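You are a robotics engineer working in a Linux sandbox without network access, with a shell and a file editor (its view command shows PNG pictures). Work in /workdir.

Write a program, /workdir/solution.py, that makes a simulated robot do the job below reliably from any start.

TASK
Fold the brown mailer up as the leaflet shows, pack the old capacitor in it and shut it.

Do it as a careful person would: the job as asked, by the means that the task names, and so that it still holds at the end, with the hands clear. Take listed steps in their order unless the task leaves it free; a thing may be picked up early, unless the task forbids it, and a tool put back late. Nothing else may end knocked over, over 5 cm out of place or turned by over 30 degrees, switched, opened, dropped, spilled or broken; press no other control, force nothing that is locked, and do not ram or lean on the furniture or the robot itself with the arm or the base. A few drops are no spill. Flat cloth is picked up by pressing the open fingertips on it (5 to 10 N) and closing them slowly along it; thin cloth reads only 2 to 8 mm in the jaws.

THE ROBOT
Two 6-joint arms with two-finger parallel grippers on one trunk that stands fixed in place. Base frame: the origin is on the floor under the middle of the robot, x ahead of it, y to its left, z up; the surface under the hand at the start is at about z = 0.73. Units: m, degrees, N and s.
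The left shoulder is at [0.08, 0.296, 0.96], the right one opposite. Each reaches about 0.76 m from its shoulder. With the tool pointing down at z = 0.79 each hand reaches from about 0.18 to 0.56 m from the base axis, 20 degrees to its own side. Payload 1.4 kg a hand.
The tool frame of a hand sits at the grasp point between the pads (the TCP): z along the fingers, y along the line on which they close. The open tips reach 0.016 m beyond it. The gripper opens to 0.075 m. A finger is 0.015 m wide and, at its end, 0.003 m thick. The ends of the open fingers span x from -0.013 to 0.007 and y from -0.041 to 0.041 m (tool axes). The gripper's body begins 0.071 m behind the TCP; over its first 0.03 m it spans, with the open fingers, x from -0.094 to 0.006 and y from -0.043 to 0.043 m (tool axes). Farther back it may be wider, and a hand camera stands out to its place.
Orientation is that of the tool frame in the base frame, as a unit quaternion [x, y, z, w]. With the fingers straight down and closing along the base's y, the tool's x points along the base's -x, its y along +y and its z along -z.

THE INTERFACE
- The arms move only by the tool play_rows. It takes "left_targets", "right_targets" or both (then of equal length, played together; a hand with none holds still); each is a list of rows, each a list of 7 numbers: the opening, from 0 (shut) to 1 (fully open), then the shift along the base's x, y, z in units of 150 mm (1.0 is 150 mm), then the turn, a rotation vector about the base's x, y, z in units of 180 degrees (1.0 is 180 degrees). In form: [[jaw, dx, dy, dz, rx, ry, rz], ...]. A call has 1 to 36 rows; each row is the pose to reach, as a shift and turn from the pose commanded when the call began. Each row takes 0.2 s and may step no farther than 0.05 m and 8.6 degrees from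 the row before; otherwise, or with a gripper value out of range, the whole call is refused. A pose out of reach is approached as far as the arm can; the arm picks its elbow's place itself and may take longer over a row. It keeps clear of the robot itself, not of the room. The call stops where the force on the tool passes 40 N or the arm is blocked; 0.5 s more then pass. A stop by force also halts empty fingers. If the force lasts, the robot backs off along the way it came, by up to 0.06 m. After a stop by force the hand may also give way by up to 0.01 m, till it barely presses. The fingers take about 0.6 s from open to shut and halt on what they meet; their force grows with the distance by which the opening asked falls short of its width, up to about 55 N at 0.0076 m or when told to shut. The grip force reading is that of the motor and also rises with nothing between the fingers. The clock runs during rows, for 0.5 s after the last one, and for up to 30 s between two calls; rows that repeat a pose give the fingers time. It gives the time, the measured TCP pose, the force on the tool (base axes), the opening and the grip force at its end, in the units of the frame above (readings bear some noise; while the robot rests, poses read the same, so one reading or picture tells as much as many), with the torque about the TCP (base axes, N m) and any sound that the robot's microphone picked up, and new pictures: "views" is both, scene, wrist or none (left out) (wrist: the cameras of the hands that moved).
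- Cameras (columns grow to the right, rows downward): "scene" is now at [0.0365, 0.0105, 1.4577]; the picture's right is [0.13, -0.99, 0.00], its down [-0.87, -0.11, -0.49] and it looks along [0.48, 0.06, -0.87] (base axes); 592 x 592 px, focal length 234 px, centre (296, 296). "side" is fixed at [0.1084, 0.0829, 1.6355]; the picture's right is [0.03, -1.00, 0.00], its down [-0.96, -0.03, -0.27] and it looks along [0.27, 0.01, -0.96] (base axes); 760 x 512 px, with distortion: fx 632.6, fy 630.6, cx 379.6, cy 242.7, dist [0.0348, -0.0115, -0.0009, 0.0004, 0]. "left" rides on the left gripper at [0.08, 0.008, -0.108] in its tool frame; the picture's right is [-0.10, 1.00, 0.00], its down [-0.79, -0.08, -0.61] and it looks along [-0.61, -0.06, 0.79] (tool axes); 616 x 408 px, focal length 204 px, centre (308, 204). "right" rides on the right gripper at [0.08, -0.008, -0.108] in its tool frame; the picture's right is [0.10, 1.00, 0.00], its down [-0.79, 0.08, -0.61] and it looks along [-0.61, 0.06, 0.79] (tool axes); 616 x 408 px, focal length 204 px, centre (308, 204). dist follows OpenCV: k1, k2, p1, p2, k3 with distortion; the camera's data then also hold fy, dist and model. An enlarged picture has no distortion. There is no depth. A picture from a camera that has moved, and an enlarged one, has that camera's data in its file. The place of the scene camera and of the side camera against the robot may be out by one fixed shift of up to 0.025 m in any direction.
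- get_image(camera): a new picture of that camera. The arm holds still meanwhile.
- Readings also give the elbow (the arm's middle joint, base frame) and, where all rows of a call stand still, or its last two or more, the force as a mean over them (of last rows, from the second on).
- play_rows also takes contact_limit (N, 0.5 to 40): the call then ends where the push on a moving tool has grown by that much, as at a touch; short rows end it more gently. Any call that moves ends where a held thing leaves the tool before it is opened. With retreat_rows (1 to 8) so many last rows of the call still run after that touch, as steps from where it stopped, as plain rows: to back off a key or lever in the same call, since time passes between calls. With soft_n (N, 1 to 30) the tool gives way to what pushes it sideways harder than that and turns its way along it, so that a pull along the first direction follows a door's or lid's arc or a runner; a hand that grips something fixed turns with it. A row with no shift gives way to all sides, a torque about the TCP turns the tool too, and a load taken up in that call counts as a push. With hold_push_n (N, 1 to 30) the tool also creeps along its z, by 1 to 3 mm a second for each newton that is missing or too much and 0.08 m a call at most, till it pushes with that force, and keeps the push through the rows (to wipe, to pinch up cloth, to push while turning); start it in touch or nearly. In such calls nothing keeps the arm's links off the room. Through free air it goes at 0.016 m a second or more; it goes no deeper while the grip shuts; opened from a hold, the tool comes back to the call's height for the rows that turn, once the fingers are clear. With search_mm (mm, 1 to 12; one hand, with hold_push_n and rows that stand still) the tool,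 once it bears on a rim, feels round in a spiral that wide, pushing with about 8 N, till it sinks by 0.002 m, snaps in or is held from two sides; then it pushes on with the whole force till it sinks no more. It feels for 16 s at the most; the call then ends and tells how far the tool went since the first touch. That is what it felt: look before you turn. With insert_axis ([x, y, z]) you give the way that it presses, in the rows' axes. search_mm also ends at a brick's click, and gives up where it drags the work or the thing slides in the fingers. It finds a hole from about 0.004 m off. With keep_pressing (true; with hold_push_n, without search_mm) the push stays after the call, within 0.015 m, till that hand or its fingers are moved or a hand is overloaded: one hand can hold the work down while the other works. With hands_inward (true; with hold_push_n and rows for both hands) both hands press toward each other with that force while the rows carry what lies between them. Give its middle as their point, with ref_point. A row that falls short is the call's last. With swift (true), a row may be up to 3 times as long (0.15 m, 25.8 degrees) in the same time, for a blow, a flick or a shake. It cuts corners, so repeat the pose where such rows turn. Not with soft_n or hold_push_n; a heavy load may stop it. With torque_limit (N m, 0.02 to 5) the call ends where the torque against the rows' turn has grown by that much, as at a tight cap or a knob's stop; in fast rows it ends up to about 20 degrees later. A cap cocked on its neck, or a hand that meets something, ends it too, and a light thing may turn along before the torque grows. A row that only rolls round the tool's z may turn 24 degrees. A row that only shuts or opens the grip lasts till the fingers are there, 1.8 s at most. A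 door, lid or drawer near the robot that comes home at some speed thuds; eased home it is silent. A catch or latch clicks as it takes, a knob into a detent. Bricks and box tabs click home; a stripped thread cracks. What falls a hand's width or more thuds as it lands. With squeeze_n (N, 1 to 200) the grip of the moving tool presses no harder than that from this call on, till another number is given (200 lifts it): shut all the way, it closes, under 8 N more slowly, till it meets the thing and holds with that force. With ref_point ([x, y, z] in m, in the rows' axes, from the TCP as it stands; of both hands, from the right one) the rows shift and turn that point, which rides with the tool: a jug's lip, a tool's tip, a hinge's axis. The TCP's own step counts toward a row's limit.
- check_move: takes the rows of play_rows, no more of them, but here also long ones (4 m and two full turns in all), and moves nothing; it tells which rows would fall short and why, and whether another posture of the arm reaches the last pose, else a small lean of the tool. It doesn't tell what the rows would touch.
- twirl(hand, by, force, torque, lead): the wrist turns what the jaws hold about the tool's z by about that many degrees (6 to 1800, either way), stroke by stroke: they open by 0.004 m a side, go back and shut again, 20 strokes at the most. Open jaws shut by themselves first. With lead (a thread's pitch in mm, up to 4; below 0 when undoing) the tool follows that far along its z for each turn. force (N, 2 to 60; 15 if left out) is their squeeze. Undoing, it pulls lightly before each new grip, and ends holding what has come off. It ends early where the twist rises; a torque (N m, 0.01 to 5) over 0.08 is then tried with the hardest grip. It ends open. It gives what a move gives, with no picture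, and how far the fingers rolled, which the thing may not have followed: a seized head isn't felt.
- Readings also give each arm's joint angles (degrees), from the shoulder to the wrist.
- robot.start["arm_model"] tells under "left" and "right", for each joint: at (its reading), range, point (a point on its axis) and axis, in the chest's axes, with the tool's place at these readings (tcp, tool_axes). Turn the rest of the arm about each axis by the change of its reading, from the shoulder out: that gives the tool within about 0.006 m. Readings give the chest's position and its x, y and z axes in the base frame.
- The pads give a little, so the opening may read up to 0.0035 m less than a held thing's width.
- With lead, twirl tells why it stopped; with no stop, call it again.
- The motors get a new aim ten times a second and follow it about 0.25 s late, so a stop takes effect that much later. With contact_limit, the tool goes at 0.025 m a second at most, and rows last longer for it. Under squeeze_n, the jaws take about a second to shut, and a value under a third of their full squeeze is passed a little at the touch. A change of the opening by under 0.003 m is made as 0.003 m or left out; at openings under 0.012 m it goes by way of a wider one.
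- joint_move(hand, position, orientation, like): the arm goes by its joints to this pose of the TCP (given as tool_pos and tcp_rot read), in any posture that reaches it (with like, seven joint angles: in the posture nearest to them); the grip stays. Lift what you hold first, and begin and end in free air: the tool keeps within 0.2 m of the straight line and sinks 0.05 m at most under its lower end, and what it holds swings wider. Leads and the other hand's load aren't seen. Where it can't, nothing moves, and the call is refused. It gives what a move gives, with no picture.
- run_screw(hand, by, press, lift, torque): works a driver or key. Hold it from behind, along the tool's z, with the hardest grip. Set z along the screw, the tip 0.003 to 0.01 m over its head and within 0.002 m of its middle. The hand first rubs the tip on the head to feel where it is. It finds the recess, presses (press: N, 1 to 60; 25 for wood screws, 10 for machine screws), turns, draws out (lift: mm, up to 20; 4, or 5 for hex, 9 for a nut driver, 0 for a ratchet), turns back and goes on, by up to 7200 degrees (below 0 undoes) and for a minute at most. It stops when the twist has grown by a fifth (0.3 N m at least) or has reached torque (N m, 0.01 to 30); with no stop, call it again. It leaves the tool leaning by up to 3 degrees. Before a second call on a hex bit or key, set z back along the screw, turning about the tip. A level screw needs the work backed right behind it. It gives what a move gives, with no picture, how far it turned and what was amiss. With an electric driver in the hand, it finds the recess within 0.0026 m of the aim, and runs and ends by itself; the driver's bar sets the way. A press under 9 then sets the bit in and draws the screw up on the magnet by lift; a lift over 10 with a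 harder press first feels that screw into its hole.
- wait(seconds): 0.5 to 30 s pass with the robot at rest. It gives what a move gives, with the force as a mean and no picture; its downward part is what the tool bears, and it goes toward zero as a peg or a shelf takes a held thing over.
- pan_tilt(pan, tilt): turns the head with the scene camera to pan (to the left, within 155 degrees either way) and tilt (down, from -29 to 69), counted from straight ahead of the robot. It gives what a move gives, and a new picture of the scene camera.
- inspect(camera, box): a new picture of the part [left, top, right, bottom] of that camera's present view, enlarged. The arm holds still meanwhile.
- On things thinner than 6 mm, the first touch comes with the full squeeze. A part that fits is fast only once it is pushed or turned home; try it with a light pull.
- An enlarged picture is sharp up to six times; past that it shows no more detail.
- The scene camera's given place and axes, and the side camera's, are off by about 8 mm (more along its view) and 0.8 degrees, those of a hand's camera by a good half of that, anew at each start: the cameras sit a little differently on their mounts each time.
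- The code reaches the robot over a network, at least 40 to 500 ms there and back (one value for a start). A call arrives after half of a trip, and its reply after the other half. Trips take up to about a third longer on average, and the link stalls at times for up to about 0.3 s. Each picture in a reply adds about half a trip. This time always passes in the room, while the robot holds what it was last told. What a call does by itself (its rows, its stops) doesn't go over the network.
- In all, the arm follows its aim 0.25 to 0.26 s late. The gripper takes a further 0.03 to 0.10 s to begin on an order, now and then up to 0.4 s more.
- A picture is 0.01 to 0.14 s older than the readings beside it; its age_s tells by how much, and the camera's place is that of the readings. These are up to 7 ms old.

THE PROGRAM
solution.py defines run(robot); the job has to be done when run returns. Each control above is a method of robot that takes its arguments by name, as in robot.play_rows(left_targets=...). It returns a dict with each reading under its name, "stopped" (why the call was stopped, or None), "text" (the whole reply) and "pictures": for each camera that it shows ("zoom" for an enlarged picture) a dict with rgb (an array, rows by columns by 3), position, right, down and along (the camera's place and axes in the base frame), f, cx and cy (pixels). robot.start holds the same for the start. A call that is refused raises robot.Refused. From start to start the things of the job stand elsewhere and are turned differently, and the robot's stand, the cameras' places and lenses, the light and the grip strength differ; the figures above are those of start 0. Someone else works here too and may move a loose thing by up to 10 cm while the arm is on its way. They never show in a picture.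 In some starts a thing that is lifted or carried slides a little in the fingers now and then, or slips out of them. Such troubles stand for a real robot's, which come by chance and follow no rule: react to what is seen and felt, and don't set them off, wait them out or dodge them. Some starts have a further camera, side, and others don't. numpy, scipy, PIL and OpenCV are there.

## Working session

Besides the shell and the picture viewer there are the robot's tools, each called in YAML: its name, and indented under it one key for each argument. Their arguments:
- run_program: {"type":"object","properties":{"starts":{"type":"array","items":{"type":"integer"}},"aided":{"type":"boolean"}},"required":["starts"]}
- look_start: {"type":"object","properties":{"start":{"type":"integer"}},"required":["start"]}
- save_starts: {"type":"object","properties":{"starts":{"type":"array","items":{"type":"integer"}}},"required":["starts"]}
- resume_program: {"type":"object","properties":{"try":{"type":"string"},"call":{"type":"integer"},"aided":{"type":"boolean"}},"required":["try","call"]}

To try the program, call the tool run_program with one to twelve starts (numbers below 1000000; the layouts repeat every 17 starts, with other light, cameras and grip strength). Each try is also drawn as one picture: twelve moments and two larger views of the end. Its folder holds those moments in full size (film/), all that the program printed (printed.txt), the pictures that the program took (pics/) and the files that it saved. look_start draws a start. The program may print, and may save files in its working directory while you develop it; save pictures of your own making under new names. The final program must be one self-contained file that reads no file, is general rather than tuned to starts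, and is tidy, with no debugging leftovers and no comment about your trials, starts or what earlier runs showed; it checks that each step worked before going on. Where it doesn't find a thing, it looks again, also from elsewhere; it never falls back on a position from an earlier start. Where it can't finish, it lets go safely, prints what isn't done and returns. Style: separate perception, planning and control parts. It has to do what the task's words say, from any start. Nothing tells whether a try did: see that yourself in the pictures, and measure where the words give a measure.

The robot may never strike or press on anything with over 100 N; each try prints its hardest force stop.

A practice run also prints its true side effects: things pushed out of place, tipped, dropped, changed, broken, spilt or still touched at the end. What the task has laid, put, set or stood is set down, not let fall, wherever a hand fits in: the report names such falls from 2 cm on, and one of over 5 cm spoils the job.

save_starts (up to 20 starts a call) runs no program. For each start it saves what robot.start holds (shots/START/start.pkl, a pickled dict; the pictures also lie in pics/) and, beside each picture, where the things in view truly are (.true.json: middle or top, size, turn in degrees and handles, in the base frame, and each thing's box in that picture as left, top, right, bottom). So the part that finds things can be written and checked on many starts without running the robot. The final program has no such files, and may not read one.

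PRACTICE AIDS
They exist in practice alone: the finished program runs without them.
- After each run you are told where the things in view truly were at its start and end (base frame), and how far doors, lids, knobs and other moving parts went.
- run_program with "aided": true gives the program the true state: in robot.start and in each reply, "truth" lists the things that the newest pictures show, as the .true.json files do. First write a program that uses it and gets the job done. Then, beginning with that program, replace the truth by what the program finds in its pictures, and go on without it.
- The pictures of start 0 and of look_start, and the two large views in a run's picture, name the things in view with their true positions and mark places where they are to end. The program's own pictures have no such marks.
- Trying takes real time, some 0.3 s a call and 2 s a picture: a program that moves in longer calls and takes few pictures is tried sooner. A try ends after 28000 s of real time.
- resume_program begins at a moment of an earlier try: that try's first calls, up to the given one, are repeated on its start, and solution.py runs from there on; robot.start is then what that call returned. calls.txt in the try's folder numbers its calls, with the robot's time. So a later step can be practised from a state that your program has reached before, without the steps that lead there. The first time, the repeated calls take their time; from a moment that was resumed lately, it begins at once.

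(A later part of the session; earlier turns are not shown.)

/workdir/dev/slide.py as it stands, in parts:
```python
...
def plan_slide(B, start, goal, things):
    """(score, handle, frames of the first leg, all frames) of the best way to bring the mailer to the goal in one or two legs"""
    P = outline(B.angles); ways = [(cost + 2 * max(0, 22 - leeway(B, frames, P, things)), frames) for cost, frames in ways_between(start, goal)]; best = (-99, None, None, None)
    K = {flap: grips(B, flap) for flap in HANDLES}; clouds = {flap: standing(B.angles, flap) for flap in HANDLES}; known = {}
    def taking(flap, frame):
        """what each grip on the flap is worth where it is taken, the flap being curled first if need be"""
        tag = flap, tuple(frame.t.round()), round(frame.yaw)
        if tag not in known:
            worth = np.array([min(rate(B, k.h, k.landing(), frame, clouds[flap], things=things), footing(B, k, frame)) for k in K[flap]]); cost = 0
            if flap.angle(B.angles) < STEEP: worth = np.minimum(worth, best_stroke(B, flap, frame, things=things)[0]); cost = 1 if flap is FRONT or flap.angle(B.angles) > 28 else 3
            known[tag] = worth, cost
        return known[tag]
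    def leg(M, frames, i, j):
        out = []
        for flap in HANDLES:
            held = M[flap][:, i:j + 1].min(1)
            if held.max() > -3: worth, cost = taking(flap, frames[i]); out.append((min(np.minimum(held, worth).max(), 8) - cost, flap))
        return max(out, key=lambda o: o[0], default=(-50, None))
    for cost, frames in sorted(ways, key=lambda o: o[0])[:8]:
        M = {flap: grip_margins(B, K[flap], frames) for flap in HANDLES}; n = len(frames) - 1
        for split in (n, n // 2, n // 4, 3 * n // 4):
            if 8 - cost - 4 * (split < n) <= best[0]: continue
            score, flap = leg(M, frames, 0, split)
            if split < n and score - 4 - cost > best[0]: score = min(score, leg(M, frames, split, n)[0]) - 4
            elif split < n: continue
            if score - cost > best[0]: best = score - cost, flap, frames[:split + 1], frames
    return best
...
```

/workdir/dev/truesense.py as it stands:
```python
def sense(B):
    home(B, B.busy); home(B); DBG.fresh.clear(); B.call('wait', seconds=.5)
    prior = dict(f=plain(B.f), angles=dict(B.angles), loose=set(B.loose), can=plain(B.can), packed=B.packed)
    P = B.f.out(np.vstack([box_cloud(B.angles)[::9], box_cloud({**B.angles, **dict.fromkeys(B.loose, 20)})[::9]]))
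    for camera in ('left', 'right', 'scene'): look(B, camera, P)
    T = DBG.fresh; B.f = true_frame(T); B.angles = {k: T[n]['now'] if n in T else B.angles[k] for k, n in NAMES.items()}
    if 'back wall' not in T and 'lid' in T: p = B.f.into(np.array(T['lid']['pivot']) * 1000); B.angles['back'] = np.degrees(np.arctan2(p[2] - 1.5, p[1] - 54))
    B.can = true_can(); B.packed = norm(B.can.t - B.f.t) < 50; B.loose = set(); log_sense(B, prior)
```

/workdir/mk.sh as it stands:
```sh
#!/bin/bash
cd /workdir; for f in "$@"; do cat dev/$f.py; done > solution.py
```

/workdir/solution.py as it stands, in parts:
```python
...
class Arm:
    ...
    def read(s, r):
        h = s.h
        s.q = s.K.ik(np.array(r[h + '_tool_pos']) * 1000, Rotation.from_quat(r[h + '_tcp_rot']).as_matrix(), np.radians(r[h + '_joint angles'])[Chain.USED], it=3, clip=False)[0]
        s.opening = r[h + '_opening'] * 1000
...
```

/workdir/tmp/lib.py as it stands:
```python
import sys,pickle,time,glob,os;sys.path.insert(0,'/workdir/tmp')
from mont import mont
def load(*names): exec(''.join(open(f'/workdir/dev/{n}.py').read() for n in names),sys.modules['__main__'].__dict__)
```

```bash
cd /workdir/tmp && sed -i 's|for split in (n, n // 2, n // 4, 3 \* n // 4):|for split in [n, *sorted(range(2, n - 1, 1 + n // 16), key=lambda i: abs(i - n / 2))]:|' ../dev/slide.py
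export OMP_NUM_THREADS=1 OPENBLAS_NUM_THREADS=1; (python3 dry.py 0 1 2 3 4 5 6 7 8 > l1 &  python3 dry.py 9 10 11 12 13 14 15 16 > l2; wait); cat l1 l2 | sed 's/fw=.*//' | cut -c1-300; grep -h "tight\|FAILED\|LIMIT" dry*.txt | cut -c1-70 | sed 's/[0-9-]\+/N/g' | sort | uniq -c | sort -rn | head -20; for i in `seq 0 16`; do echo -n "$i: "; grep "^stroke\|^slide\|^park\|^pack" dry$i.txt | sed -E 's/^stroke ([a-z(]{2}).*score (-?[0-9]+).*/\1\2/; s/^slide.*score (-?[0-9]+).*/S\1/; s/^parking /P/; s/^park .*//; s/^pack.* /pack/' | tr '\n' ' '; echo; done
```

```text
0 t 897 real 10 dict_values([1, 5, 3, 4, 1, 4, 2, 2, 1, 2, 1, 1]) 
1 t 981 real 15 dict_values([1, 7, 4, 4, 1, 4, 2, 2, 1, 2, 1, 1]) 
2 t 909 real 11 dict_values([1, 5, 5, 2, 1, 4, 2, 2, 1, 2, 1, 1]) 
3 t 872 real 10 dict_values([1, 5, 4, 2, 1, 4, 2, 2, 1, 2, 1, 1]) 
4 t 942 real 9 dict_values([1, 5, 3, 4, 1, 4, 2, 2, 1, 2, 1, 1]) 
5 t 921 real 8 dict_values([1, 5, 3, 4, 1, 4, 2, 2, 1, 2, 1, 1]) 
6 t 921 real 9 dict_values([1, 5, 4, 4, 1, 4, 2, 2, 1, 2, 1, 1]) 
7 t 895 real 9 dict_values([1, 5, 3, 4, 1, 4, 2, 2, 1, 2, 1, 1]) 
8 t 943 real 9 dict_values([1, 5, 5, 4, 1, 4, 2, 2, 1, 2, 1, 1]) 
9 t 911 real 10 dict_values([1, 5, 4, 4, 1, 4, 2, 2, 1, 2, 1, 1]) 
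10 t 903 real 9 dict_values([1, 5, 2, 4, 1, 4, 2, 2, 1, 2, 1, 1]) 
11 t 917 real 9 dict_values([1, 5, 3, 4, 1, 4, 2, 2, 1, 2, 1, 1]) 
12 t 891 real 8 dict_values([1, 5, 2, 4, 1, 4, 2, 2, 1, 2, 1, 1]) 
13 t 863 real 9 dict_values([1, 5, 3, 2, 1, 4, 2, 2, 1, 2, 1, 1]) 
14 t 903 real 10 dict_values([1, 5, 4, 2, 1, 4, 2, 2, 1, 2, 1, 1]) 
15 t 888 real 9 dict_values([1, 5, 3, 4, 1, 4, 2, 2, 1, 2, 1, 1]) 
16 t 930 real 24 dict_values([1, 7, 4, 2, 1, 4, 2, 2, 1, 2, 1, 1]) 
     14   tight route right N
      6   tight {'press': 'N,N,N,N,N'}
0: P12  stroke ('top', -1) 0->0 left [-148.    0.] 10 -1 score 11 stroke ('top', -1) 21->0 left [-148.    0.] 10 -1 score 11 stroke ('top', -1) 36->0 left [-148.    0.] 10 -1 score 11 S10 stroke ('top', 1) 0->0 right [148.   0.] -10 1 score 6 S9 fr1 fr1 fr5 fr2 tu2 S4 pack2 
1: P3  stroke ('top', 1) 0->0 left [148.   0.] 40 -1 score 9 stroke ('top', 1) 21->0 left [148.   0.] 40 -1 score 9 stroke ('top', 1) 36->0 left [148.   0.] 40 -1 score 9 S10 S2 stroke ('top', -1) 0->0 left [-148.    0.] 20 -1 score 11 stroke ('top', -1) 21->0 left [-148.    0.] 20 -1 score 11 stroke ('top', -1) 36->0 left [-148.    0.] 20 -1 score 10 S8 fr1 fr1 fr9 fr3 tu2 S4 pack2 
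2: P13  fr4 fr4 S10 stroke ('top', -1) 0->0 left [-148.    0.] 20 -1 score 11 S9 stroke ('top', 1) 0->0 right [148.   0.] -20 1 score 8 S8 fr4 fr2 tu-0 S4 S7 pack0 
3: P4  fr5 fr5 S10 stroke ('top', 1) 0->0 left [148.   0.] 0 1 score 6 stroke ('top', -1) 0->0 left [-148.    0.] 20 -1 score 10 S10 fr8 fr2 tu1 S7 S7 pack2 
4: P-5  stroke ('top', 1) 0->0 left [148.   0.] -10 1 score 3 stroke ('top', 1) 21->0 left [148.   0.] -10 1 score 5 stroke ('top', 1) 36->0 left [148.   0.] -10 1 score 3 S10 stroke ('top', -1) 0->0 left [-148.    0.] 10 -1 score 11 S10 fr-3 fr-3 fr3 fr-1 tu0 S3 pack2 
5: P0  stroke ('top', 1) 0->0 left [148.   0.] -30 1 score 10 stroke ('top', -1) 0->0 left [-148.    0.] 20 -1 score 6 stroke ('top', -1) 21->0 left [-148.    0.] 20 -1 score 7 stroke ('top', -1) 36->0 left [-148.    0.] 20 -1 score 7 S9 fr-2 fr-3 fr4 fr-3 tu-1 S5 S9 pack-1 
6: P12  stroke ('top', -1) 0->0 left [-148.    0.] 20 -1 score 11 stroke ('top', -1) 21->0 left [-148.    0.] 30 -1 score 10 stroke ('top', -1) 36->0 left [-148.    0.] 30 -1 score 10 S10 stroke ('top', 1) 0->0 right [148.   0.] -20 1 score 10 S8 fr0 fr1 fr7 fr2 tu1 S7 S6 pack2 
7: P12  stroke ('top', 1) 0->0 left [148.   0.] -10 1 score 10 stroke ('top', -1) 0->0 left [-148.    0.] 0 -1 score 12 stroke ('top', 1) 21->0 left [148.   0.] -10 1 score 10 stroke ('top', 1) 36->0 left [148.   0.] -10 1 score 11 S6 fr2 fr1 fr7 fr2 tu2 S3 S6 pack2 
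8: P14  stroke ('top', -1) 0->0 left [-148.    0.] 30 1 score 6 stroke ('top', -1) 21->0 left [-148.    0.] 30 1 score 7 stroke ('top', -1) 36->0 left [-148.    0.] 30 1 score 6 S10 stroke ('top', 1) 0->0 right [148.   0.] -20 1 score 11 S8 fr1 fr2 fr11 fr3 tu1 S5 S9 S9 pack2 
9: P13  stroke ('top', -1) 0->0 right [-148.    0.] 30 -1 score 6 stroke ('top', -1) 21->0 right [-148.    0.] 40 -1 score 6 stroke ('top', -1) 36->0 right [-148.    0.] 40 -1 score 5 S8 stroke ('top', 1) 0->0 right [148.   0.] -10 1 score 6 S6 fr1 fr1 fr5 fr3 tu1 S3 S9 pack2 
10: P4  stroke ('top', 1) 0->0 left [148.   0.] -30 1 score 10 stroke ('top', -1) 0->0 left [-148.    0.] 20 -1 score 9 stroke ('top', 1) 21->0 left [148.   0.] -30 1 score 10 stroke ('top', 1) 36->0 left [148.   0.] -30 1 score 10 S10 fr0 fr1 fr7 fr2 tu0 S3 pack-2 
11: P15  stroke ('top', 1) 0->0 right [148.   0.] -30 1 score 9 stroke ('top', 1) 21->0 right [148.   0.] -30 1 score 9 stroke ('top', 1) 36->0 right [148.   0.] -30 1 score 8 S8 stroke ('top', -1) 0->0 left [-148.    0.] 20 -1 score 11 S10 fr-1 fr-0 fr6 fr2 tu1 S3 pack2 
12: P15  stroke ('top', 1) 0->0 right [148.   0.] -20 1 score 11 stroke ('top', -1) 0->0 left [-148.    0.] 30 -1 score 9 stroke ('top', 1) 21->0 right [148.   0.] -20 1 score 11 stroke ('top', 1) 36->0 right [148.   0.] -20 1 score 11 S9 fr1 fr1 fr10 fr2 tu1 S4 pack1 
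13: P3  fr-0 fr-1 S10 stroke ('top', 1) 0->0 left [148.   0.] -20 1 score 11 stroke ('top', -1) 0->0 left [-148.    0.] 20 -1 score 10 S10 fr11 fr2 tu1 S7 pack2 
14: P12  fr5 fr4 S10 stroke ('top', 1) 0->0 right [148.   0.] -10 1 score 5 stroke ('top', -1) 0->0 left [-148.    0.] 10 -1 score 8 S9 fr8 fr2 tu2 S5 S8 pack2 
15: P14  stroke ('top', 1) 0->0 right [148.   0.] -30 1 score 7 stroke ('top', 1) 21->0 right [148.   0.] -30 1 score 7 stroke ('top', 1) 36->0 right [148.   0.] -30 1 score 6 S9 stroke ('top', -1) 0->0 left [-148.    0.] 10 -1 score 4 S9 fr1 fr1 fr6 fr3 tu1 S3 pack2 
16: P13  stroke ('top', 1) 0->0 left [148.   0.] 30 -1 score 5 stroke ('top', 1) 21->0 left [148.   0.] 30 -1 score 6 stroke ('top', 1) 36->0 left [148.   0.] 30 -1 score 6 S7 fr-2 fr-3 S1 stroke ('top', -1) 0->0 left [-148.    0.] 20 -1 score 11 S10 fr8 fr2 tu-0 S3 pack2 
```

```bash
cd /workdir && echo 'cd /workdir; ./mk.sh core box see survey plan crease slide push can ops calib job dbg ${1:-truesense}' > b.sh && chmod +x b.sh && ./b.sh && python3 -c "import ast;ast.parse(open('solution.py').read())"
```

```text
(no output)
```

run_program:
  starts: [0,1,2,4,5,12]
  aided: true

```text
start 0: the program ran to its end; ended at 571 s after 261 calls; force stops 0; side effects: none; picture: runs/076_start0/film.png
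truly, at the start (base frame, m): brown mailer middle [0.35, 0.159, 0.731], turned -133.0 degrees; old capacitor middle [0.317, -0.072, 0.746], turned -130.0 degrees; brown mailer inside top [0.353, 0.156, 0.733], turned -133.0 degrees; brown mailer right lid wing middle [0.396, -0.023, 0.731], turned to 0.0 degrees (shut 90.0, open 0.0); brown mailer right back ear middle [0.329, 0.023, 0.731], turned to 0.0 degrees (shut 90.0, open 0.0); brown mailer right inner wall middle [0.229, 0.031, 0.731], turned to 0.0 degrees (shut 90.0, open 0.0); brown mailer right wall top middle [0.248, 0.051, 0.731], turned to 0.0 degrees (shut 90.0, open 0.0); brown mailer right outer wall middle [0.268, 0.072, 0.731], turned to -0.0 degrees (shut 90.0, open 0.0); brown mailer lid middle [0.464, 0.05, 0.731], turned to -0.0 degrees (shut 90.0, open 0.0); brown mailer back wall middle [0.408, 0.104, 0.731], turned to -0.0 degrees (shut 90.0, open 0.0); brown mailer tuck flap middle [0.518, -0.001, 0.731], turned to -0.0 degrees (shut 90.0, open 0.0); brown mailer front wall middle [0.293, 0.213, 0.731], turned to 0.0 degrees (shut 90.0, open 0.0); brown mailer left front ear middle [0.371, 0.295, 0.731], turned to -0.0 degrees (shut 90.0, open 0.0); brown mailer left outer wall middle [0.432, 0.245, 0.731], turned to -0.0 degrees (shut 90.0, open 0.0); brown mailer right front ear middle [0.215, 0.13, 0.731], turned to -0.0 degrees (shut 90.0, open 0.0); brown mailer left wall top middle [0.452, 0.266, 0.731], turned to 0.0 degrees (shut 90.0, open 0.0)
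truly, at the end (base frame, m): brown mailer middle [0.307, 0.048, 0.732], turned -90.0 degrees; old capacitor middle [0.273, -0.301, 0.746], turned -120.0 degrees; brown mailer inside top [0.311, 0.048, 0.733], turned -90.0 degrees; brown mailer left inner wall middle [0.307, 0.212, 0.753], turned to 56.7 degrees (shut 90.0, open 0.0); brown mailer left wall top middle [0.307, 0.196, 0.732], turned to 1.3 degrees (shut 90.0, open 0.0); brown mailer right inner wall middle [0.306, -0.128, 0.732], turned to -0.0 degrees (shut 90.0, open 0.0); brown mailer left outer wall middle [0.307, 0.167, 0.732], turned to -0.0 degrees (shut 90.0, open 0.0); brown mailer left back ear middle [0.385, 0.161, 0.732], turned to 0.1 degrees (shut 90.0, open 0.0); brown mailer right wall top middle [0.306, -0.1, 0.732], turned to 0.1 degrees (shut 90.0, open 0.0); brown mailer left front ear middle [0.229, 0.161, 0.732], turned to 0.2 degrees (shut 90.0, open 0.0); brown mailer right outer wall middle [0.306, -0.071, 0.732], turned to -0.0 degrees (shut 90.0, open 0.0); brown mailer left lid wing middle [0.466, 0.148, 0.732], turned to 0.1 degrees (shut 90.0, open 0.0); brown mailer right back ear middle [0.384, -0.066, 0.732], turned to 0.1 degrees (shut 90.0, open 0.0); brown mailer right front ear middle [0.228, -0.065, 0.732], turned to -0.0 degrees (shut 90.0, open 0.0); brown mailer right lid wing middle [0.465, -0.053, 0.732], turned to 0.1 degrees (shut 90.0, open 0.0); brown mailer back wall middle [0.386, 0.048, 0.732], turned to 0.0 degrees (shut 90.0, open 0.0)
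truly, parts that move: brown mailer right lid wing turns from 90 (shut) to 0 (open) degrees: 0 at the start, 0 to 0.1 on the way, 0.1 at the end; brown mailer right back ear turns from 90 (shut) to 0 (open) degrees: 0 at the start, 0 to 0.1 on the way, 0.1 at the end; brown mailer right inner wall turns from 90 (shut) to 0 (open) degrees: 0 at the start, -0.1 to 10 on the way, -0 at the end; brown mailer right wall top turns from 90 (shut) to 0 (open) degrees: 0 at the start, 0 to 6.4 on the way, 0.1 at the end; brown mailer right outer wall turns from 90 (shut) to 0 (open) degrees: -0 at the start, -0.1 to -0 on the way, -0 at the end; brown mailer lid turns from 90 (shut) to 0 (open) degrees: -0 at the start, -0 to 0.1 on the way, 0 at the end; brown mailer back wall turns from 90 (shut) to 0 (open) degrees: -0 at the start, -0 to 1.4 on the way, 0 at the end; brown mailer tuck flap turns from 90 (shut) to 0 (open) degrees: -0 at the start, -0 to -0 on the way, 0 at the end
Not done: curling a flap
t 569 real 609 dict_values([1, 15, 2]) fw=1 bw=0 l=0 tf=0 rfe=-0 rbe=0 row=-0 rwt=0 riw=-0 rlw=0 lfe=0 lbe=0 low=-0 lwt=1 liw=57 llw=0

start 1: the program ran to its end; ended at 1158 s after 512 calls; force stops 0; side effects: none; picture: runs/076_start1/film.png
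truly, at the start (base frame, m): brown mailer middle [0.527, 0.273, 0.731], turned 144.0 degrees; old capacitor middle [0.43, -0.101, 0.746], turned -170.0 degrees; brown mailer inside top [0.525, 0.27, 0.733], turned 144.0 degrees; brown mailer right inner wall middle [0.384, 0.375, 0.731], turned to 0.0 degrees (shut 90.0, open 0.0); brown mailer right wall top middle [0.407, 0.359, 0.731], turned to 0.0 degrees (shut 90.0, open 0.0); brown mailer right back ear middle [0.39, 0.275, 0.731], turned to 0.0 degrees (shut 90.0, open 0.0); brown mailer right outer wall middle [0.431, 0.342, 0.731], turned to -0.0 degrees (shut 90.0, open 0.0); brown mailer right lid wing middle [0.353, 0.202, 0.731], turned to 0.0 degrees (shut 90.0, open 0.0); brown mailer right front ear middle [0.481, 0.402, 0.731], turned to -0.0 degrees (shut 90.0, open 0.0); brown mailer back wall middle [0.481, 0.208, 0.731], turned to -0.0 degrees (shut 90.0, open 0.0); brown mailer lid middle [0.435, 0.145, 0.731], turned to -0.0 degrees (shut 90.0, open 0.0); brown mailer front wall middle [0.573, 0.337, 0.731], turned to 0.0 degrees (shut 90.0, open 0.0); brown mailer tuck flap middle [0.392, 0.085, 0.731], turned to -0.0 degrees (shut 90.0, open 0.0); brown mailer left back ear middle [0.574, 0.143, 0.731], turned to 0.0 degrees (shut 90.0, open 0.0); brown mailer left lid wing middle [0.516, 0.085, 0.731], turned to 0.0 degrees (shut 90.0, open 0.0); brown mailer left outer wall middle [0.624, 0.203, 0.731], turned to -0.0 degrees (shut 90.0, open 0.0)
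truly, at the end (base frame, m): brown mailer middle [0.349, 0.21, 0.785], turned 176.0 degrees; old capacitor middle [0.439, -0.308, 0.746], turned 180.0 degrees; brown mailer inside top [0.348, 0.208, 0.782], turned 176.0 degrees; brown mailer front wall middle [0.347, 0.186, 0.841], turned to 88.5 degrees (shut 90.0, open 0.0); brown mailer right front ear middle [0.257, 0.192, 0.817], turned to 89.4 degrees (shut 90.0, open 0.0); brown mailer left front ear middle [0.437, 0.179, 0.817], turned to 87.8 degrees (shut 90.0, open 0.0); brown mailer right inner wall middle [0.261, 0.191, 0.786], turned to 86.0 degrees (shut 90.0, open 0.0); brown mailer right outer wall middle [0.253, 0.191, 0.786], turned to 89.4 degrees (shut 90.0, open 0.0); brown mailer left outer wall middle [0.456, 0.182, 0.786], turned to 51.4 degrees (shut 90.0, open 0.0); brown mailer right wall top middle [0.255, 0.166, 0.787], turned to 93.2 degrees (shut 90.0, open 0.0); brown mailer right back ear middle [0.257, 0.191, 0.755], turned to 89.4 degrees (shut 90.0, open 0.0); brown mailer left back ear middle [0.438, 0.178, 0.755], turned to 85.6 degrees (shut 90.0, open 0.0); brown mailer left wall top middle [0.471, 0.157, 0.786], turned to 32.9 degrees (shut 90.0, open 0.0); brown mailer back wall middle [0.347, 0.183, 0.731], turned to 88.8 degrees (shut 90.0, open 0.0); brown mailer left inner wall middle [0.447, 0.146, 0.787], turned to 73.4 degrees (shut 90.0, open 0.0); brown mailer tuck flap middle [0.335, 0.035, 0.745], turned to 31.8 degrees (shut 90.0, open 0.0)
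truly, parts that move: brown mailer right inner wall turns from 90 (shut) to 0 (open) degrees: 0 at the start, 0 to 127.4 on the way, 86 at the end; brown mailer right wall top turns from 90 (shut) to 0 (open) degrees: 0 at the start, -1.4 to 95 on the way, 93.2 at the end; brown mailer right back ear turns from 90 (shut) to 0 (open) degrees: 0 at the start, -45.6 to 157.8 on the way, 89.4 at the end; brown mailer right outer wall turns from 90 (shut) to 0 (open) degrees: -0 at the start, -0.7 to 90.6 on the way, 89.4 at the end; brown mailer right lid wing turns from 90 (shut) to 0 (open) degrees: 0 at the start, -21.7 to 0.1 on the way, -21.7 at the end; brown mailer right front ear turns from 90 (shut) to 0 (open) degrees: -0 at the start, -78.8 to 161.4 on the way, 89.4 at the end; brown mailer back wall turns from 90 (shut) to 0 (open) degrees: -0 at the start, -0 to 154.1 on the way, 88.8 at the end; brown mailer lid turns from 90 (shut) to 0 (open) degrees: -0 at the start, -1.6 to 6.8 on the way, 0.7 at the end
Not done: a hand fell short of its aim
t 1158 real 1627 dict_values([1, 5, 5, 5, 1, 6, 2, 3]) fw=88 bw=89 l=-1 tf=32 rfe=89 rbe=89 row=89 rwt=93 riw=86 rlw=-22 lfe=88 lbe=86 low=51 lwt=33 liw=73 llw=0

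start 2: the program ran to its end; ended at 1209 s after 604 calls; force stops 0; side effects: none; picture: runs/076_start2/film.png
truly, at the start (base frame, m): brown mailer middle [0.372, 0.198, 0.731], turned 178.0 degrees; old capacitor middle [0.529, -0.173, 0.746], turned -155.0 degrees; brown mailer inside top [0.372, 0.194, 0.733], turned 178.0 degrees; brown mailer front wall middle [0.374, 0.277, 0.731], turned to 0.0 degrees (shut 90.0, open 0.0); brown mailer right outer wall middle [0.253, 0.201, 0.731], turned to -0.0 degrees (shut 90.0, open 0.0); brown mailer right front ear middle [0.261, 0.279, 0.731], turned to -0.0 degrees (shut 90.0, open 0.0); brown mailer back wall middle [0.37, 0.118, 0.731], turned to -0.0 degrees (shut 90.0, open 0.0); brown mailer right wall top middle [0.224, 0.202, 0.731], turned to -0.0 degrees (shut 90.0, open 0.0); brown mailer right back ear middle [0.257, 0.123, 0.731], turned to 0.0 degrees (shut 90.0, open 0.0); brown mailer right inner wall middle [0.196, 0.203, 0.731], turned to -0.0 degrees (shut 90.0, open 0.0); brown mailer left outer wall middle [0.491, 0.195, 0.731], turned to -0.0 degrees (shut 90.0, open 0.0); brown mailer left front ear middle [0.487, 0.273, 0.731], turned to -0.0 degrees (shut 90.0, open 0.0); brown mailer lid middle [0.368, 0.041, 0.731], turned to -0.0 degrees (shut 90.0, open 0.0); brown mailer left back ear middle [0.483, 0.117, 0.731], turned to 0.0 degrees (shut 90.0, open 0.0); brown mailer left wall top middle [0.52, 0.194, 0.731], turned to 0.0 degrees (shut 90.0, open 0.0); brown mailer right lid wing middle [0.267, 0.042, 0.731], turned to 0.0 degrees (shut 90.0, open 0.0)
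truly, at the end (base frame, m): brown mailer middle [0.398, 0.15, 0.812], turned -152.0 degrees; old capacitor middle [0.503, -0.351, 0.746], turned -148.0 degrees; brown mailer inside top [0.396, 0.154, 0.815], turned -152.0 degrees; brown mailer back wall middle [0.371, 0.197, 0.839], turned to 88.5 degrees (shut 90.0, open 0.0); brown mailer left lid wing middle [0.43, 0.305, 0.806], turned to -1.1 degrees (shut 90.0, open 0.0); brown mailer lid middle [0.343, 0.257, 0.798], turned to -8.1 degrees (shut 90.0, open 0.0); brown mailer left back ear middle [0.46, 0.228, 0.829], turned to 85.4 degrees (shut 90.0, open 0.0); brown mailer left outer wall middle [0.488, 0.216, 0.809], turned to 51.9 degrees (shut 90.0, open 0.0); brown mailer tuck flap middle [0.318, 0.31, 0.754], turned to 26.5 degrees (shut 90.0, open 0.0); brown mailer left wall top middle [0.496, 0.241, 0.796], turned to -2.2 degrees (shut 90.0, open 0.0); brown mailer left inner wall middle [0.477, 0.25, 0.781], turned to 78.0 degrees (shut 90.0, open 0.0); brown mailer right lid wing middle [0.254, 0.211, 0.789], turned to 0.4 degrees (shut 90.0, open 0.0); brown mailer right back ear middle [0.3, 0.142, 0.814], turned to 89.4 degrees (shut 90.0, open 0.0); brown mailer left front ear middle [0.481, 0.194, 0.781], turned to 86.9 degrees (shut 90.0, open 0.0); brown mailer right inner wall middle [0.314, 0.128, 0.79], turned to 84.8 degrees (shut 90.0, open 0.0); brown mailer right outer wall middle [0.308, 0.125, 0.789], turned to 89.5 degrees (shut 90.0, open 0.0)
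truly, parts that move: brown mailer front wall turns from 90 (shut) to 0 (open) degrees: 0 at the start, 0 to 160.3 on the way, 90.4 at the end; brown mailer right outer wall turns from 90 (shut) to 0 (open) degrees: -0 at the start, -0.1 to 91.1 on the way, 89.5 at the end; brown mailer right front ear turns from 90 (shut) to 0 (open) degrees: -0 at the start, -75.9 to 159.9 on the way, 89.5 at the end; brown mailer back wall turns from 90 (shut) to 0 (open) degrees: -0 at the start, -0 to 150.4 on the way, 88.5 at the end; brown mailer right wall top turns from 90 (shut) to 0 (open) degrees: -0 at the start, -5.8 to 95.2 on the way, 94.4 at the end; brown mailer right back ear turns from 90 (shut) to 0 (open) degrees: 0 at the start, -32.5 to 152.3 on the way, 89.4 at the end; brown mailer right inner wall turns from 90 (shut) to 0 (open) degrees: -0 at the start, -0 to 128.6 on the way, 84.8 at the end; brown mailer left outer wall turns from 90 (shut) to 0 (open) degrees: -0 at the start, -0 to 91.3 on the way, 51.9 at the end
Not done: rolling the sides
t 1208 real 1958 dict_values([3, 5, 4, 2, 1, 4, 3, 7, 1]) fw=90 bw=88 l=-8 tf=26 rfe=89 rbe=89 row=90 rwt=94 riw=85 rlw=0 lfe=87 lbe=85 low=52 lwt=-2 liw=78 llw=-1

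start 4: the program ran to its end; ended at 1427 s after 637 calls; force stops 2, the hardest at 45 N; side effects: none; picture: runs/076_start4/film.png
truly, at the start (base frame, m): brown mailer middle [0.404, 0.347, 0.731], turned -131.0 degrees; old capacitor middle [0.528, 0.028, 0.746], turned -68.0 degrees; brown mailer inside top [0.407, 0.344, 0.733], turned -131.0 degrees; brown mailer right front ear middle [0.27, 0.313, 0.731], turned to -0.0 degrees (shut 90.0, open 0.0); brown mailer right wall top middle [0.306, 0.236, 0.731], turned to 0.0 degrees (shut 90.0, open 0.0); brown mailer right outer wall middle [0.325, 0.258, 0.731], turned to -0.0 degrees (shut 90.0, open 0.0); brown mailer right inner wall middle [0.287, 0.215, 0.731], turned to 0.0 degrees (shut 90.0, open 0.0); brown mailer front wall middle [0.344, 0.399, 0.731], turned to 0.0 degrees (shut 90.0, open 0.0); brown mailer right back ear middle [0.388, 0.21, 0.731], turned to 0.0 degrees (shut 90.0, open 0.0); brown mailer back wall middle [0.464, 0.294, 0.731], turned to -0.0 degrees (shut 90.0, open 0.0); brown mailer right lid wing middle [0.457, 0.167, 0.731], turned to 0.0 degrees (shut 90.0, open 0.0); brown mailer left front ear middle [0.42, 0.484, 0.731], turned to -0.0 degrees (shut 90.0, open 0.0); brown mailer left outer wall middle [0.482, 0.436, 0.731], turned to -0.0 degrees (shut 90.0, open 0.0); brown mailer lid middle [0.522, 0.243, 0.731], turned to -0.0 degrees (shut 90.0, open 0.0); brown mailer left wall top middle [0.501, 0.458, 0.731], turned to 0.0 degrees (shut 90.0, open 0.0); brown mailer left back ear middle [0.537, 0.381, 0.731], turned to 0.0 degrees (shut 90.0, open 0.0)
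truly, at the end (base frame, m): brown mailer middle [0.472, -0.01, 0.731], turned -56.0 degrees; old capacitor middle [0.29, -0.235, 0.746], turned -89.0 degrees; brown mailer inside top [0.476, -0.007, 0.733], turned -56.0 degrees; brown mailer left inner wall middle [0.375, 0.133, 0.749], turned to 24.3 degrees (shut 90.0, open 0.0); brown mailer left lid wing middle [0.471, 0.111, 0.835], turned to -6.9 degrees (shut 90.0, open 0.0); brown mailer right front ear middle [0.493, -0.106, 0.761], turned to 86.9 degrees (shut 90.0, open 0.0); brown mailer left wall top middle [0.389, 0.112, 0.736], turned to 0.8 degrees (shut 90.0, open 0.0); brown mailer tuck flap middle [0.523, 0.025, 0.906], turned to 30.1 degrees (shut 90.0, open 0.0); brown mailer right inner wall middle [0.563, -0.141, 0.774], turned to 25.0 degrees (shut 90.0, open 0.0); brown mailer front wall middle [0.422, -0.044, 0.756], turned to 74.5 degrees (shut 90.0, open 0.0); brown mailer right lid wing middle [0.582, -0.056, 0.836], turned to 0.6 degrees (shut 90.0, open 0.0); brown mailer left outer wall middle [0.405, 0.089, 0.734], turned to 4.5 degrees (shut 90.0, open 0.0); brown mailer right wall top middle [0.554, -0.129, 0.751], turned to 14.3 degrees (shut 90.0, open 0.0); brown mailer left front ear middle [0.389, 0.044, 0.761], turned to 86.7 degrees (shut 90.0, open 0.0); brown mailer left back ear middle [0.448, 0.084, 0.758], turned to 87.9 degrees (shut 90.0, open 0.0); brown mailer right outer wall middle [0.539, -0.106, 0.74], turned to 19.9 degrees (shut 90.0, open 0.0)
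truly, parts that move: brown mailer right front ear turns from 90 (shut) to 0 (open) degrees: -0 at the start, -78.9 to 160.9 on the way, 86.9 at the end; brown mailer right wall top turns from 90 (shut) to 0 (open) degrees: 0 at the start, -2 to 62.7 on the way, 14.3 at the end; brown mailer right outer wall turns from 90 (shut) to 0 (open) degrees: -0 at the start, -0.1 to 90.7 on the way, 19.9 at the end; brown mailer right inner wall turns from 90 (shut) to 0 (open) degrees: 0 at the start, 0 to 146.6 on the way, 25 at the end; brown mailer front wall turns from 90 (shut) to 0 (open) degrees: 0 at the start, 0 to 163.5 on the way, 74.5 at the end; brown mailer right back ear turns from 90 (shut) to 0 (open) degrees: 0 at the start, -47.2 to 158.5 on the way, 86.7 at the end; brown mailer back wall turns from 90 (shut) to 0 (open) degrees: -0 at the start, -0.1 to 154.5 on the way, 84.7 at the end; brown mailer right lid wing turns from 90 (shut) to 0 (open) degrees: 0 at the start, -4.7 to 18.4 on the way, 0.6 at the end
Not done: sliding the mailer
t 1426 real 2070 dict_values([1, 5, 11, 5, 1, 5, 5, 1, 4]) fw=74 bw=85 l=-1 tf=30 rfe=87 rbe=87 row=20 rwt=14 riw=25 rlw=1 lfe=87 lbe=88 low=4 lwt=1 liw=24 llw=-7

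start 5: the program ran to its end; ended at 706 s after 329 calls; force stops 0; side effects: none; picture: runs/076_start5/film.png
truly, at the start (base frame, m): brown mailer middle [0.504, 0.256, 0.731], turned -103.0 degrees; old capacitor middle [0.443, 0.006, 0.746], turned -22.0 degrees; brown mailer inside top [0.508, 0.255, 0.733], turned -103.0 degrees; brown mailer front wall middle [0.426, 0.273, 0.731], turned to 0.0 degrees (shut 90.0, open 0.0); brown mailer left front ear middle [0.453, 0.384, 0.731], turned to -0.0 degrees (shut 90.0, open 0.0); brown mailer right front ear middle [0.402, 0.163, 0.731], turned to -0.0 degrees (shut 90.0, open 0.0); brown mailer left outer wall middle [0.53, 0.372, 0.731], turned to -0.0 degrees (shut 90.0, open 0.0); brown mailer right outer wall middle [0.477, 0.14, 0.731], turned to -0.0 degrees (shut 90.0, open 0.0); brown mailer left wall top middle [0.536, 0.4, 0.731], turned to 0.0 degrees (shut 90.0, open 0.0); brown mailer right wall top middle [0.471, 0.112, 0.731], turned to 0.0 degrees (shut 90.0, open 0.0); brown mailer left inner wall middle [0.543, 0.428, 0.731], turned to 0.0 degrees (shut 90.0, open 0.0); brown mailer right inner wall middle [0.465, 0.084, 0.731], turned to 0.0 degrees (shut 90.0, open 0.0); brown mailer back wall middle [0.581, 0.238, 0.731], turned to -0.0 degrees (shut 90.0, open 0.0); brown mailer left back ear middle [0.605, 0.349, 0.731], turned to 0.0 degrees (shut 90.0, open 0.0); brown mailer right back ear middle [0.555, 0.128, 0.731], turned to 0.0 degrees (shut 90.0, open 0.0); brown mailer lid middle [0.657, 0.221, 0.731], turned to -0.0 degrees (shut 90.0, open 0.0)
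truly, at the end (base frame, m): brown mailer middle [0.568, 0.043, 0.763], turned -86.0 degrees; old capacitor middle [0.51, -0.261, 0.746], turned 2.0 degrees; brown mailer inside top [0.564, 0.042, 0.761], turned -86.0 degrees; brown mailer right lid wing middle [0.418, -0.067, 0.737], turned to -0.1 degrees (shut 90.0, open 0.0); brown mailer left inner wall middle [0.558, 0.217, 0.757], turned to 19.5 degrees (shut 90.0, open 0.0); brown mailer right back ear middle [0.497, -0.073, 0.757], turned to -26.9 degrees (shut 90.0, open 0.0); brown mailer left back ear middle [0.483, 0.147, 0.76], turned to -35.1 degrees (shut 90.0, open 0.0); brown mailer left wall top middle [0.558, 0.19, 0.764], turned to -1.3 degrees (shut 90.0, open 0.0); brown mailer left lid wing middle [0.405, 0.133, 0.737], turned to -0.9 degrees (shut 90.0, open 0.0); brown mailer right wall top middle [0.576, -0.105, 0.766], turned to -2.0 degrees (shut 90.0, open 0.0); brown mailer right inner wall middle [0.581, -0.13, 0.755], turned to 33.2 degrees (shut 90.0, open 0.0); brown mailer left outer wall middle [0.56, 0.161, 0.764], turned to -0.9 degrees (shut 90.0, open 0.0); brown mailer right outer wall middle [0.575, -0.076, 0.764], turned to -2.8 degrees (shut 90.0, open 0.0); brown mailer tuck flap middle [0.346, 0.029, 0.747], turned to -51.1 degrees (shut 90.0, open 0.0); brown mailer lid middle [0.413, 0.033, 0.737], turned to -0.6 degrees (shut 90.0, open 0.0); brown mailer left front ear middle [0.629, 0.159, 0.758], turned to -17.0 degrees (shut 90.0, open 0.0)
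truly, parts that move: brown mailer front wall turns from 90 (shut) to 0 (open) degrees: 0 at the start, 0 to 155.8 on the way, 80.4 at the end; brown mailer left front ear turns from 90 (shut) to 0 (open) degrees: -0 at the start, -62.7 to -0 on the way, -17 at the end; brown mailer right front ear turns from 90 (shut) to 0 (open) degrees: -0 at the start, -62.7 to -0 on the way, -17.1 at the end; brown mailer left outer wall turns from 90 (shut) to 0 (open) degrees: -0 at the start, -5.9 to 2.9 on the way, -0.9 at the end; brown mailer right outer wall turns from 90 (shut) to 0 (open) degrees: -0 at the start, -9.8 to 1.8 on the way, -2.8 at the end; brown mailer left wall top turns from 90 (shut) to 0 (open) degrees: 0 at the start, -2.7 to 11.4 on the way, -1.3 at the end; brown mailer right wall top turns from 90 (shut) to 0 (open) degrees: 0 at the start, -4 to 10.6 on the way, -2 at the end; brown mailer left inner wall turns from 90 (shut) to 0 (open) degrees: 0 at the start, 0 to 53.5 on the way, 19.5 at the end
Not done: sliding the mailer
t 704 real 905 dict_values([1, 4, 11, 4, 1]) fw=96 bw=176 l=-1 tf=-51 rfe=-17 rbe=-27 row=-3 rwt=-2 riw=33 rlw=-0 lfe=-17 lbe=-35 low=-1 lwt=-1 liw=20 llw=-1

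start 12: the program ran to its end; ended at 957 s after 445 calls; force stops 0; side effects: none; picture: runs/076_start12/film.png
truly, at the start (base frame, m): brown mailer middle [0.408, -0.046, 0.731], turned -96.0 degrees; old capacitor middle [0.505, -0.298, 0.746], turned -76.0 degrees; brown mailer inside top [0.412, -0.046, 0.733], turned -96.0 degrees; brown mailer left front ear middle [0.343, 0.076, 0.731], turned to -0.0 degrees (shut 90.0, open 0.0); brown mailer left outer wall middle [0.421, 0.073, 0.731], turned to -0.0 degrees (shut 90.0, open 0.0); brown mailer front wall middle [0.329, -0.037, 0.731], turned to 0.0 degrees (shut 90.0, open 0.0); brown mailer left wall top middle [0.424, 0.101, 0.731], turned to 0.0 degrees (shut 90.0, open 0.0); brown mailer left inner wall middle [0.427, 0.129, 0.731], turned to 0.0 degrees (shut 90.0, open 0.0); brown mailer left back ear middle [0.498, 0.059, 0.731], turned to 0.0 degrees (shut 90.0, open 0.0); brown mailer right inner wall middle [0.389, -0.221, 0.731], turned to 0.0 degrees (shut 90.0, open 0.0); brown mailer right front ear middle [0.318, -0.15, 0.731], turned to -0.0 degrees (shut 90.0, open 0.0); brown mailer right wall top middle [0.392, -0.193, 0.731], turned to 0.0 degrees (shut 90.0, open 0.0); brown mailer back wall middle [0.487, -0.054, 0.731], turned to -0.0 degrees (shut 90.0, open 0.0); brown mailer right outer wall middle [0.395, -0.164, 0.731], turned to -0.0 degrees (shut 90.0, open 0.0); brown mailer right back ear middle [0.473, -0.167, 0.731], turned to 0.0 degrees (shut 90.0, open 0.0); brown mailer left lid wing middle [0.577, 0.037, 0.731], turned to 0.0 degrees (shut 90.0, open 0.0)
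truly, at the end (base frame, m): brown mailer middle [0.408, 0.106, 0.731], turned -87.0 degrees; old capacitor middle [0.44, -0.012, 0.78], turned 96.0 degrees; brown mailer inside top [0.412, 0.106, 0.733], turned -87.0 degrees; brown mailer left lid wing middle [0.46, 0.209, 0.836], turned to 0.0 degrees (shut 90.0, open 0.0); brown mailer left wall top middle [0.404, 0.196, 0.783], turned to 81.7 degrees (shut 90.0, open 0.0); brown mailer tuck flap middle [0.456, 0.108, 0.906], turned to 31.0 degrees (shut 90.0, open 0.0); brown mailer left outer wall middle [0.404, 0.199, 0.757], turned to 89.5 degrees (shut 90.0, open 0.0); brown mailer left front ear middle [0.374, 0.194, 0.756], turned to 89.5 degrees (shut 90.0, open 0.0); brown mailer left inner wall middle [0.404, 0.192, 0.758], turned to 97.5 degrees (shut 90.0, open 0.0); brown mailer left back ear middle [0.435, 0.197, 0.756], turned to 89.5 degrees (shut 90.0, open 0.0); brown mailer lid middle [0.465, 0.108, 0.835], turned to -1.2 degrees (shut 90.0, open 0.0); brown mailer right lid wing middle [0.47, 0.008, 0.836], turned to -0.6 degrees (shut 90.0, open 0.0); brown mailer right wall top middle [0.412, 0.016, 0.782], turned to 93.5 degrees (shut 90.0, open 0.0); brown mailer right outer wall middle [0.412, 0.012, 0.757], turned to 89.5 degrees (shut 90.0, open 0.0); brown mailer front wall middle [0.354, 0.103, 0.757], turned to 90.1 degrees (shut 90.0, open 0.0); brown mailer right front ear middle [0.382, 0.014, 0.756], turned to 89.5 degrees (shut 90.0, open 0.0)
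truly, parts that move: brown mailer left front ear turns from 90 (shut) to 0 (open) degrees: -0 at the start, -73.8 to 163.7 on the way, 89.5 at the end; brown mailer left outer wall turns from 90 (shut) to 0 (open) degrees: -0 at the start, -0.1 to 90.7 on the way, 89.5 at the end; brown mailer front wall turns from 90 (shut) to 0 (open) degrees: 0 at the start, 0 to 159.6 on the way, 90.1 at the end; brown mailer left wall top turns from 90 (shut) to 0 (open) degrees: 0 at the start, -1.4 to 83.1 on the way, 81.7 at the end; brown mailer left inner wall turns from 90 (shut) to 0 (open) degrees: 0 at the start, -0.1 to 139.4 on the way, 97.5 at the end; brown mailer left back ear turns from 90 (shut) to 0 (open) degrees: 0 at the start, -58.4 to 154.9 on the way, 89.5 at the end; brown mailer right inner wall turns from 90 (shut) to 0 (open) degrees: 0 at the start, 0 to 128.9 on the way, 85.7 at the end; brown mailer right front ear turns from 90 (shut) to 0 (open) degrees: -0 at the start, -73.8 to 165.3 on the way, 89.5 at the end
Not done: packing the capacitor
t 956 real 1361 dict_values([1, 4, 2, 4, 1, 4, 1, 2, 2, 5]) fw=90 bw=89 l=-1 tf=31 rfe=90 rbe=90 row=90 rwt=94 riw=85 rlw=-1 lfe=90 lbe=90 low=90 lwt=82 liw=98 llw=0
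```

```bash
cd /workdir
for i in 0 1 2 4 5 12; do echo "== $i"; head -6 runs/076_start$i/log.txt | cut -c1-260; done; grep -v "^    [a-z0-9]" runs/076_start0/log.txt | cut -c1-150 | sed -n 5,60p
```

```text
== 0
left 7 views
right 7 views
arms rms 0.52 max 1.7 [-0.  0.  0.] [[0.2, 0.3, -0.2, 0.2, 0.2, 1.3, 0.6, 1.6, -1.1], [0.1, 0.4, 0.1, 2.2, 0.6, -1.4, 8.9, 1.4, -1.3]]
room 192 -394 [([310.0, 50.0], -90), ([360.0, 75.0], -150), ([420.0, 0.0], -90)]
   = 350,159 yaw -133.5 can 321,-67,730 -130  call 59
parking 12
== 1
left 7 views
right 4 views
arms rms 0.84 max 2.6 [-0.   0.  -0.1] [[-1.0, 0.4, 0.3, -0.0, -2.6, 3.9, 0.9, 4.4, -0.3], [0.5, 0.6, 0.3, 3.3, 2.3, -1.5, 14.2, 1.8, 3.1]]
room 300 -346 [([400.0, 0.0], -90), ([420.0, 50.0], -150), ([420.0, 0.0], -90)]
   = 527,273 yaw 144.5 can 436,-100,730 -170  call 59
parking 3
== 2
left 7 views
right 7 views
arms rms 0.73 max 2.2 [-0.  0.  0.] [[0.2, 0.3, 0.2, 1.3, 0.6, -0.8, 6.3, -1.6, -1.9], [-0.6, 0.1, -0.2, 4.5, -2.6, 1.1, 17.0, -4.2, -5.6]]
room 204 -446 [([370.0, 0.0], -90), ([390.0, 50.0], -150), ([420.0, 0.0], -90)]
   = 372,198 yaw 178.4 can 534,-170,730 -155  call 59
parking 13
== 4
left 7 views
right 7 views
arms rms 0.64 max 1.6 [-0. -0.  0.] [[0.0, 0.3, 0.1, 1.6, -0.5, -3.6, 7.1, -0.8, -2.6], [-0.2, 0.2, 0.0, -0.1, -0.3, -0.7, -1.8, 0.1, -0.1]]
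room 252 -294 [([400.0, 46.0], -90), ([420.0, 96.0], -150), ([420.0, 0.0], -90)]
   = 404,347 yaw -131.4 can 526,34,730 -68  call 60
parking -5
== 5
left 7 views
right 7 views
arms rms 0.60 max 1.6 [-0.  -0.  -0.1] [[-0.5, 0.0, -0.3, 0.4, -1.9, -1.5, 0.7, 1.6, -0.8], [0.2, 0.5, -0.4, 0.8, 0.7, 0.0, 1.6, -0.3, -1.4]]
room 304 -298 [([400.0, 42.0], -90), ([420.0, 92.0], -150), ([420.0, 0.0], -90)]
   = 504,256 yaw -102.6 can 437,8,730 -22  call 59
parking 0
== 12
left 7 views
right 7 views
arms rms 0.70 max 2.2 [-0. -0.  0.] [[-0.1, 0.6, 0.1, -0.0, -0.1, -0.4, 1.0, -0.4, 0.5], [-0.2, 0.4, 0.0, -2.2, -0.6, 3.1, -7.3, -3.0, 0.8]]
room 252 -454 [([400.0, 0.0], -90), ([420.0, 50.0], -150), ([420.0, 0.0], -90)]
   = 408,-46 yaw -96.2 can 504,-292,730 -76  call 59
parking 15
   = 350,159 yaw -133.5 can 321,-67,730 -130  call 59
parking 12
## moving the capacitor aside call 59 @110
park (0, 0, -1) [ 275. -300.] 240
   = 350,159 yaw -133.5 can 276,-296,730 -120  call 78
## curling a flap call 78 @141
stroke ('top', -1) 0->0 left [-148.    0.] 10 -1 score 11
   = 349,157 yaw -133.1 can 276,-296,730 -120 liw=23 call 91
bring [310.  50.] -90 1
## curling a flap call 91 @176
stroke ('top', -1) 23->0 left [-148.    0.] 10 -1 score 11
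   = 347,153 yaw -133.0 can 276,-296,730 -120 liw=57 call 107
bring [310.  50.] -90 4
## sliding the mailer call 107 @215
slide ('top', -1) left [-148.    0.] 0 -1 score 10 to [310.  50.] -90
   = 308,55 yaw -90.5 can 276,-296,730 -120 liw=57 call 119
## curling a flap call 119 @250
stroke ('top', 1) 0->0 right [148.   0.] -10 1 score -0
FAILED a hand fell short of its aim
   = 307,54 yaw -90.6 can 276,-296,730 -120 liw=57 call 128
## curling a flap call 128 @272
stroke ('top', 1) 0->0 right [148.   0.] -10 1 score -1
FAILED a hand fell short of its aim
   = 307,54 yaw -90.7 can 276,-296,730 -120 liw=57 call 137
## curling a flap call 137 @293
stroke ('top', 1) 0->0 right [148.   0.] -10 1 score -1
FAILED a hand fell short of its aim
   = 307,54 yaw -90.7 can 276,-296,730 -120 liw=57 call 146
## curling a flap call 146 @314
stroke ('top', 1) 0->0 right [148.   0.] -10 1 score -1
FAILED a hand fell short of its aim
   = 307,54 yaw -90.7 can 276,-296,730 -120 liw=57 call 155
## curling a flap call 155 @335
stroke ('top', 1) 0->0 right [148.   0.] -10 1 score -1
FAILED a hand fell short of its aim
   = 307,54 yaw -90.9 can 276,-296,730 -120 liw=57 call 164
## curling a flap call 164 @356
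stroke ('top', 1) 0->0 left [148.   0.] -10 1 score -1
FAILED a hand fell short of its aim
  backing off: a hand fell short of its aim
  backing off: a hand fell short of its aim
  backing off: a hand fell short of its aim
   = 307,58 yaw -91.2 can 276,-296,730 -120 liw=56 call 177
## curling a flap call 177 @382
stroke ('top', 1) 2->0 left [148.   0.] -10 1 score -2
FAILED a hand fell short of its aim
  backing off: a hand fell short of its aim
  backing off: a hand fell short of its aim
  backing off: a hand fell short of its aim
   = 307,58 yaw -91.2 can 276,-296,730 -120 liw=56 call 191
## curling a flap call 191 @409
stroke ('top', 1) 1->0 left [148.   0.] -10 1 score -2
FAILED a hand fell short of its aim
  backing off: a hand fell short of its aim
  backing off: a hand fell short of its aim
  backing off: a hand fell short of its aim
```

```bash
cd /workdir && sed -n 120,131p runs/076_start0/calls.txt | cut -c1-330; grep -n -A7 "call 119 @" runs/076_start0/log.txt | cut -c1-150; grep -n -A9 "call 164 @" runs/076_start0/log.txt | cut -c1-150; ls runs/076_start0 runs/076_start0/film | head -30; du -sh runs/076_start*
```

```text
120 261.7 s play_rows
121 264.2 s play_rows
122 265.4 s joint_move
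123 270.4 s play_rows
124 271.8 s wait
125 272.2 s inspect
126 272.9 s inspect
127 273.5 s inspect
128 278.7 s play_rows
129 282.7 s play_rows
130 285.2 s play_rows
131 286.4 s joint_move
31:## curling a flap call 119 @250
32-stroke ('top', 1) 0->0 right [148.   0.] -10 1 score -0
33-FAILED a hand fell short of its aim
34-   = 307,54 yaw -90.6 can 276,-296,730 -120 liw=57 call 128
35-## curling a flap call 128 @272
36-stroke ('top', 1) 0->0 right [148.   0.] -10 1 score -1
37-FAILED a hand fell short of its aim
38-   = 307,54 yaw -90.7 can 276,-296,730 -120 liw=57 call 137
51:## curling a flap call 164 @356
52-stroke ('top', 1) 0->0 left [148.   0.] -10 1 score -1
53-    land: w 74.5 gf 0.1 lean -3.8 d 14.2/18 z 9.0 liw=57
54-    shut: w 56.0 gf 11.8 lean -1.7 d 0.7/18 z 5.6 
55-FAILED a hand fell short of its aim
56-  backing off: a hand fell short of its aim
57-  backing off: a hand fell short of its aim
58-  backing off: a hand fell short of its aim
59-   = 307,58 yaw -91.2 can 276,-296,730 -120 liw=56 call 177
60-## curling a flap call 177 @382
runs/076_start0:
calls.txt
data.pkl
film
film.png
log.txt
pics
printed.txt
solution.py
states.pkl

runs/076_start0/film:
00_0s.png
01_23s.png
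02_54s.png
03_77s.png
04_103s.png
05_131s.png
06_176s.png
07_226s.png
08_286s.png
09_363s.png
10_473s.png
11_571s.png
53M	runs/076_start0
80M	runs/076_start1
71M	runs/076_start12
78M	runs/076_start2
94M	runs/076_start4
63M	runs/076_start5
```

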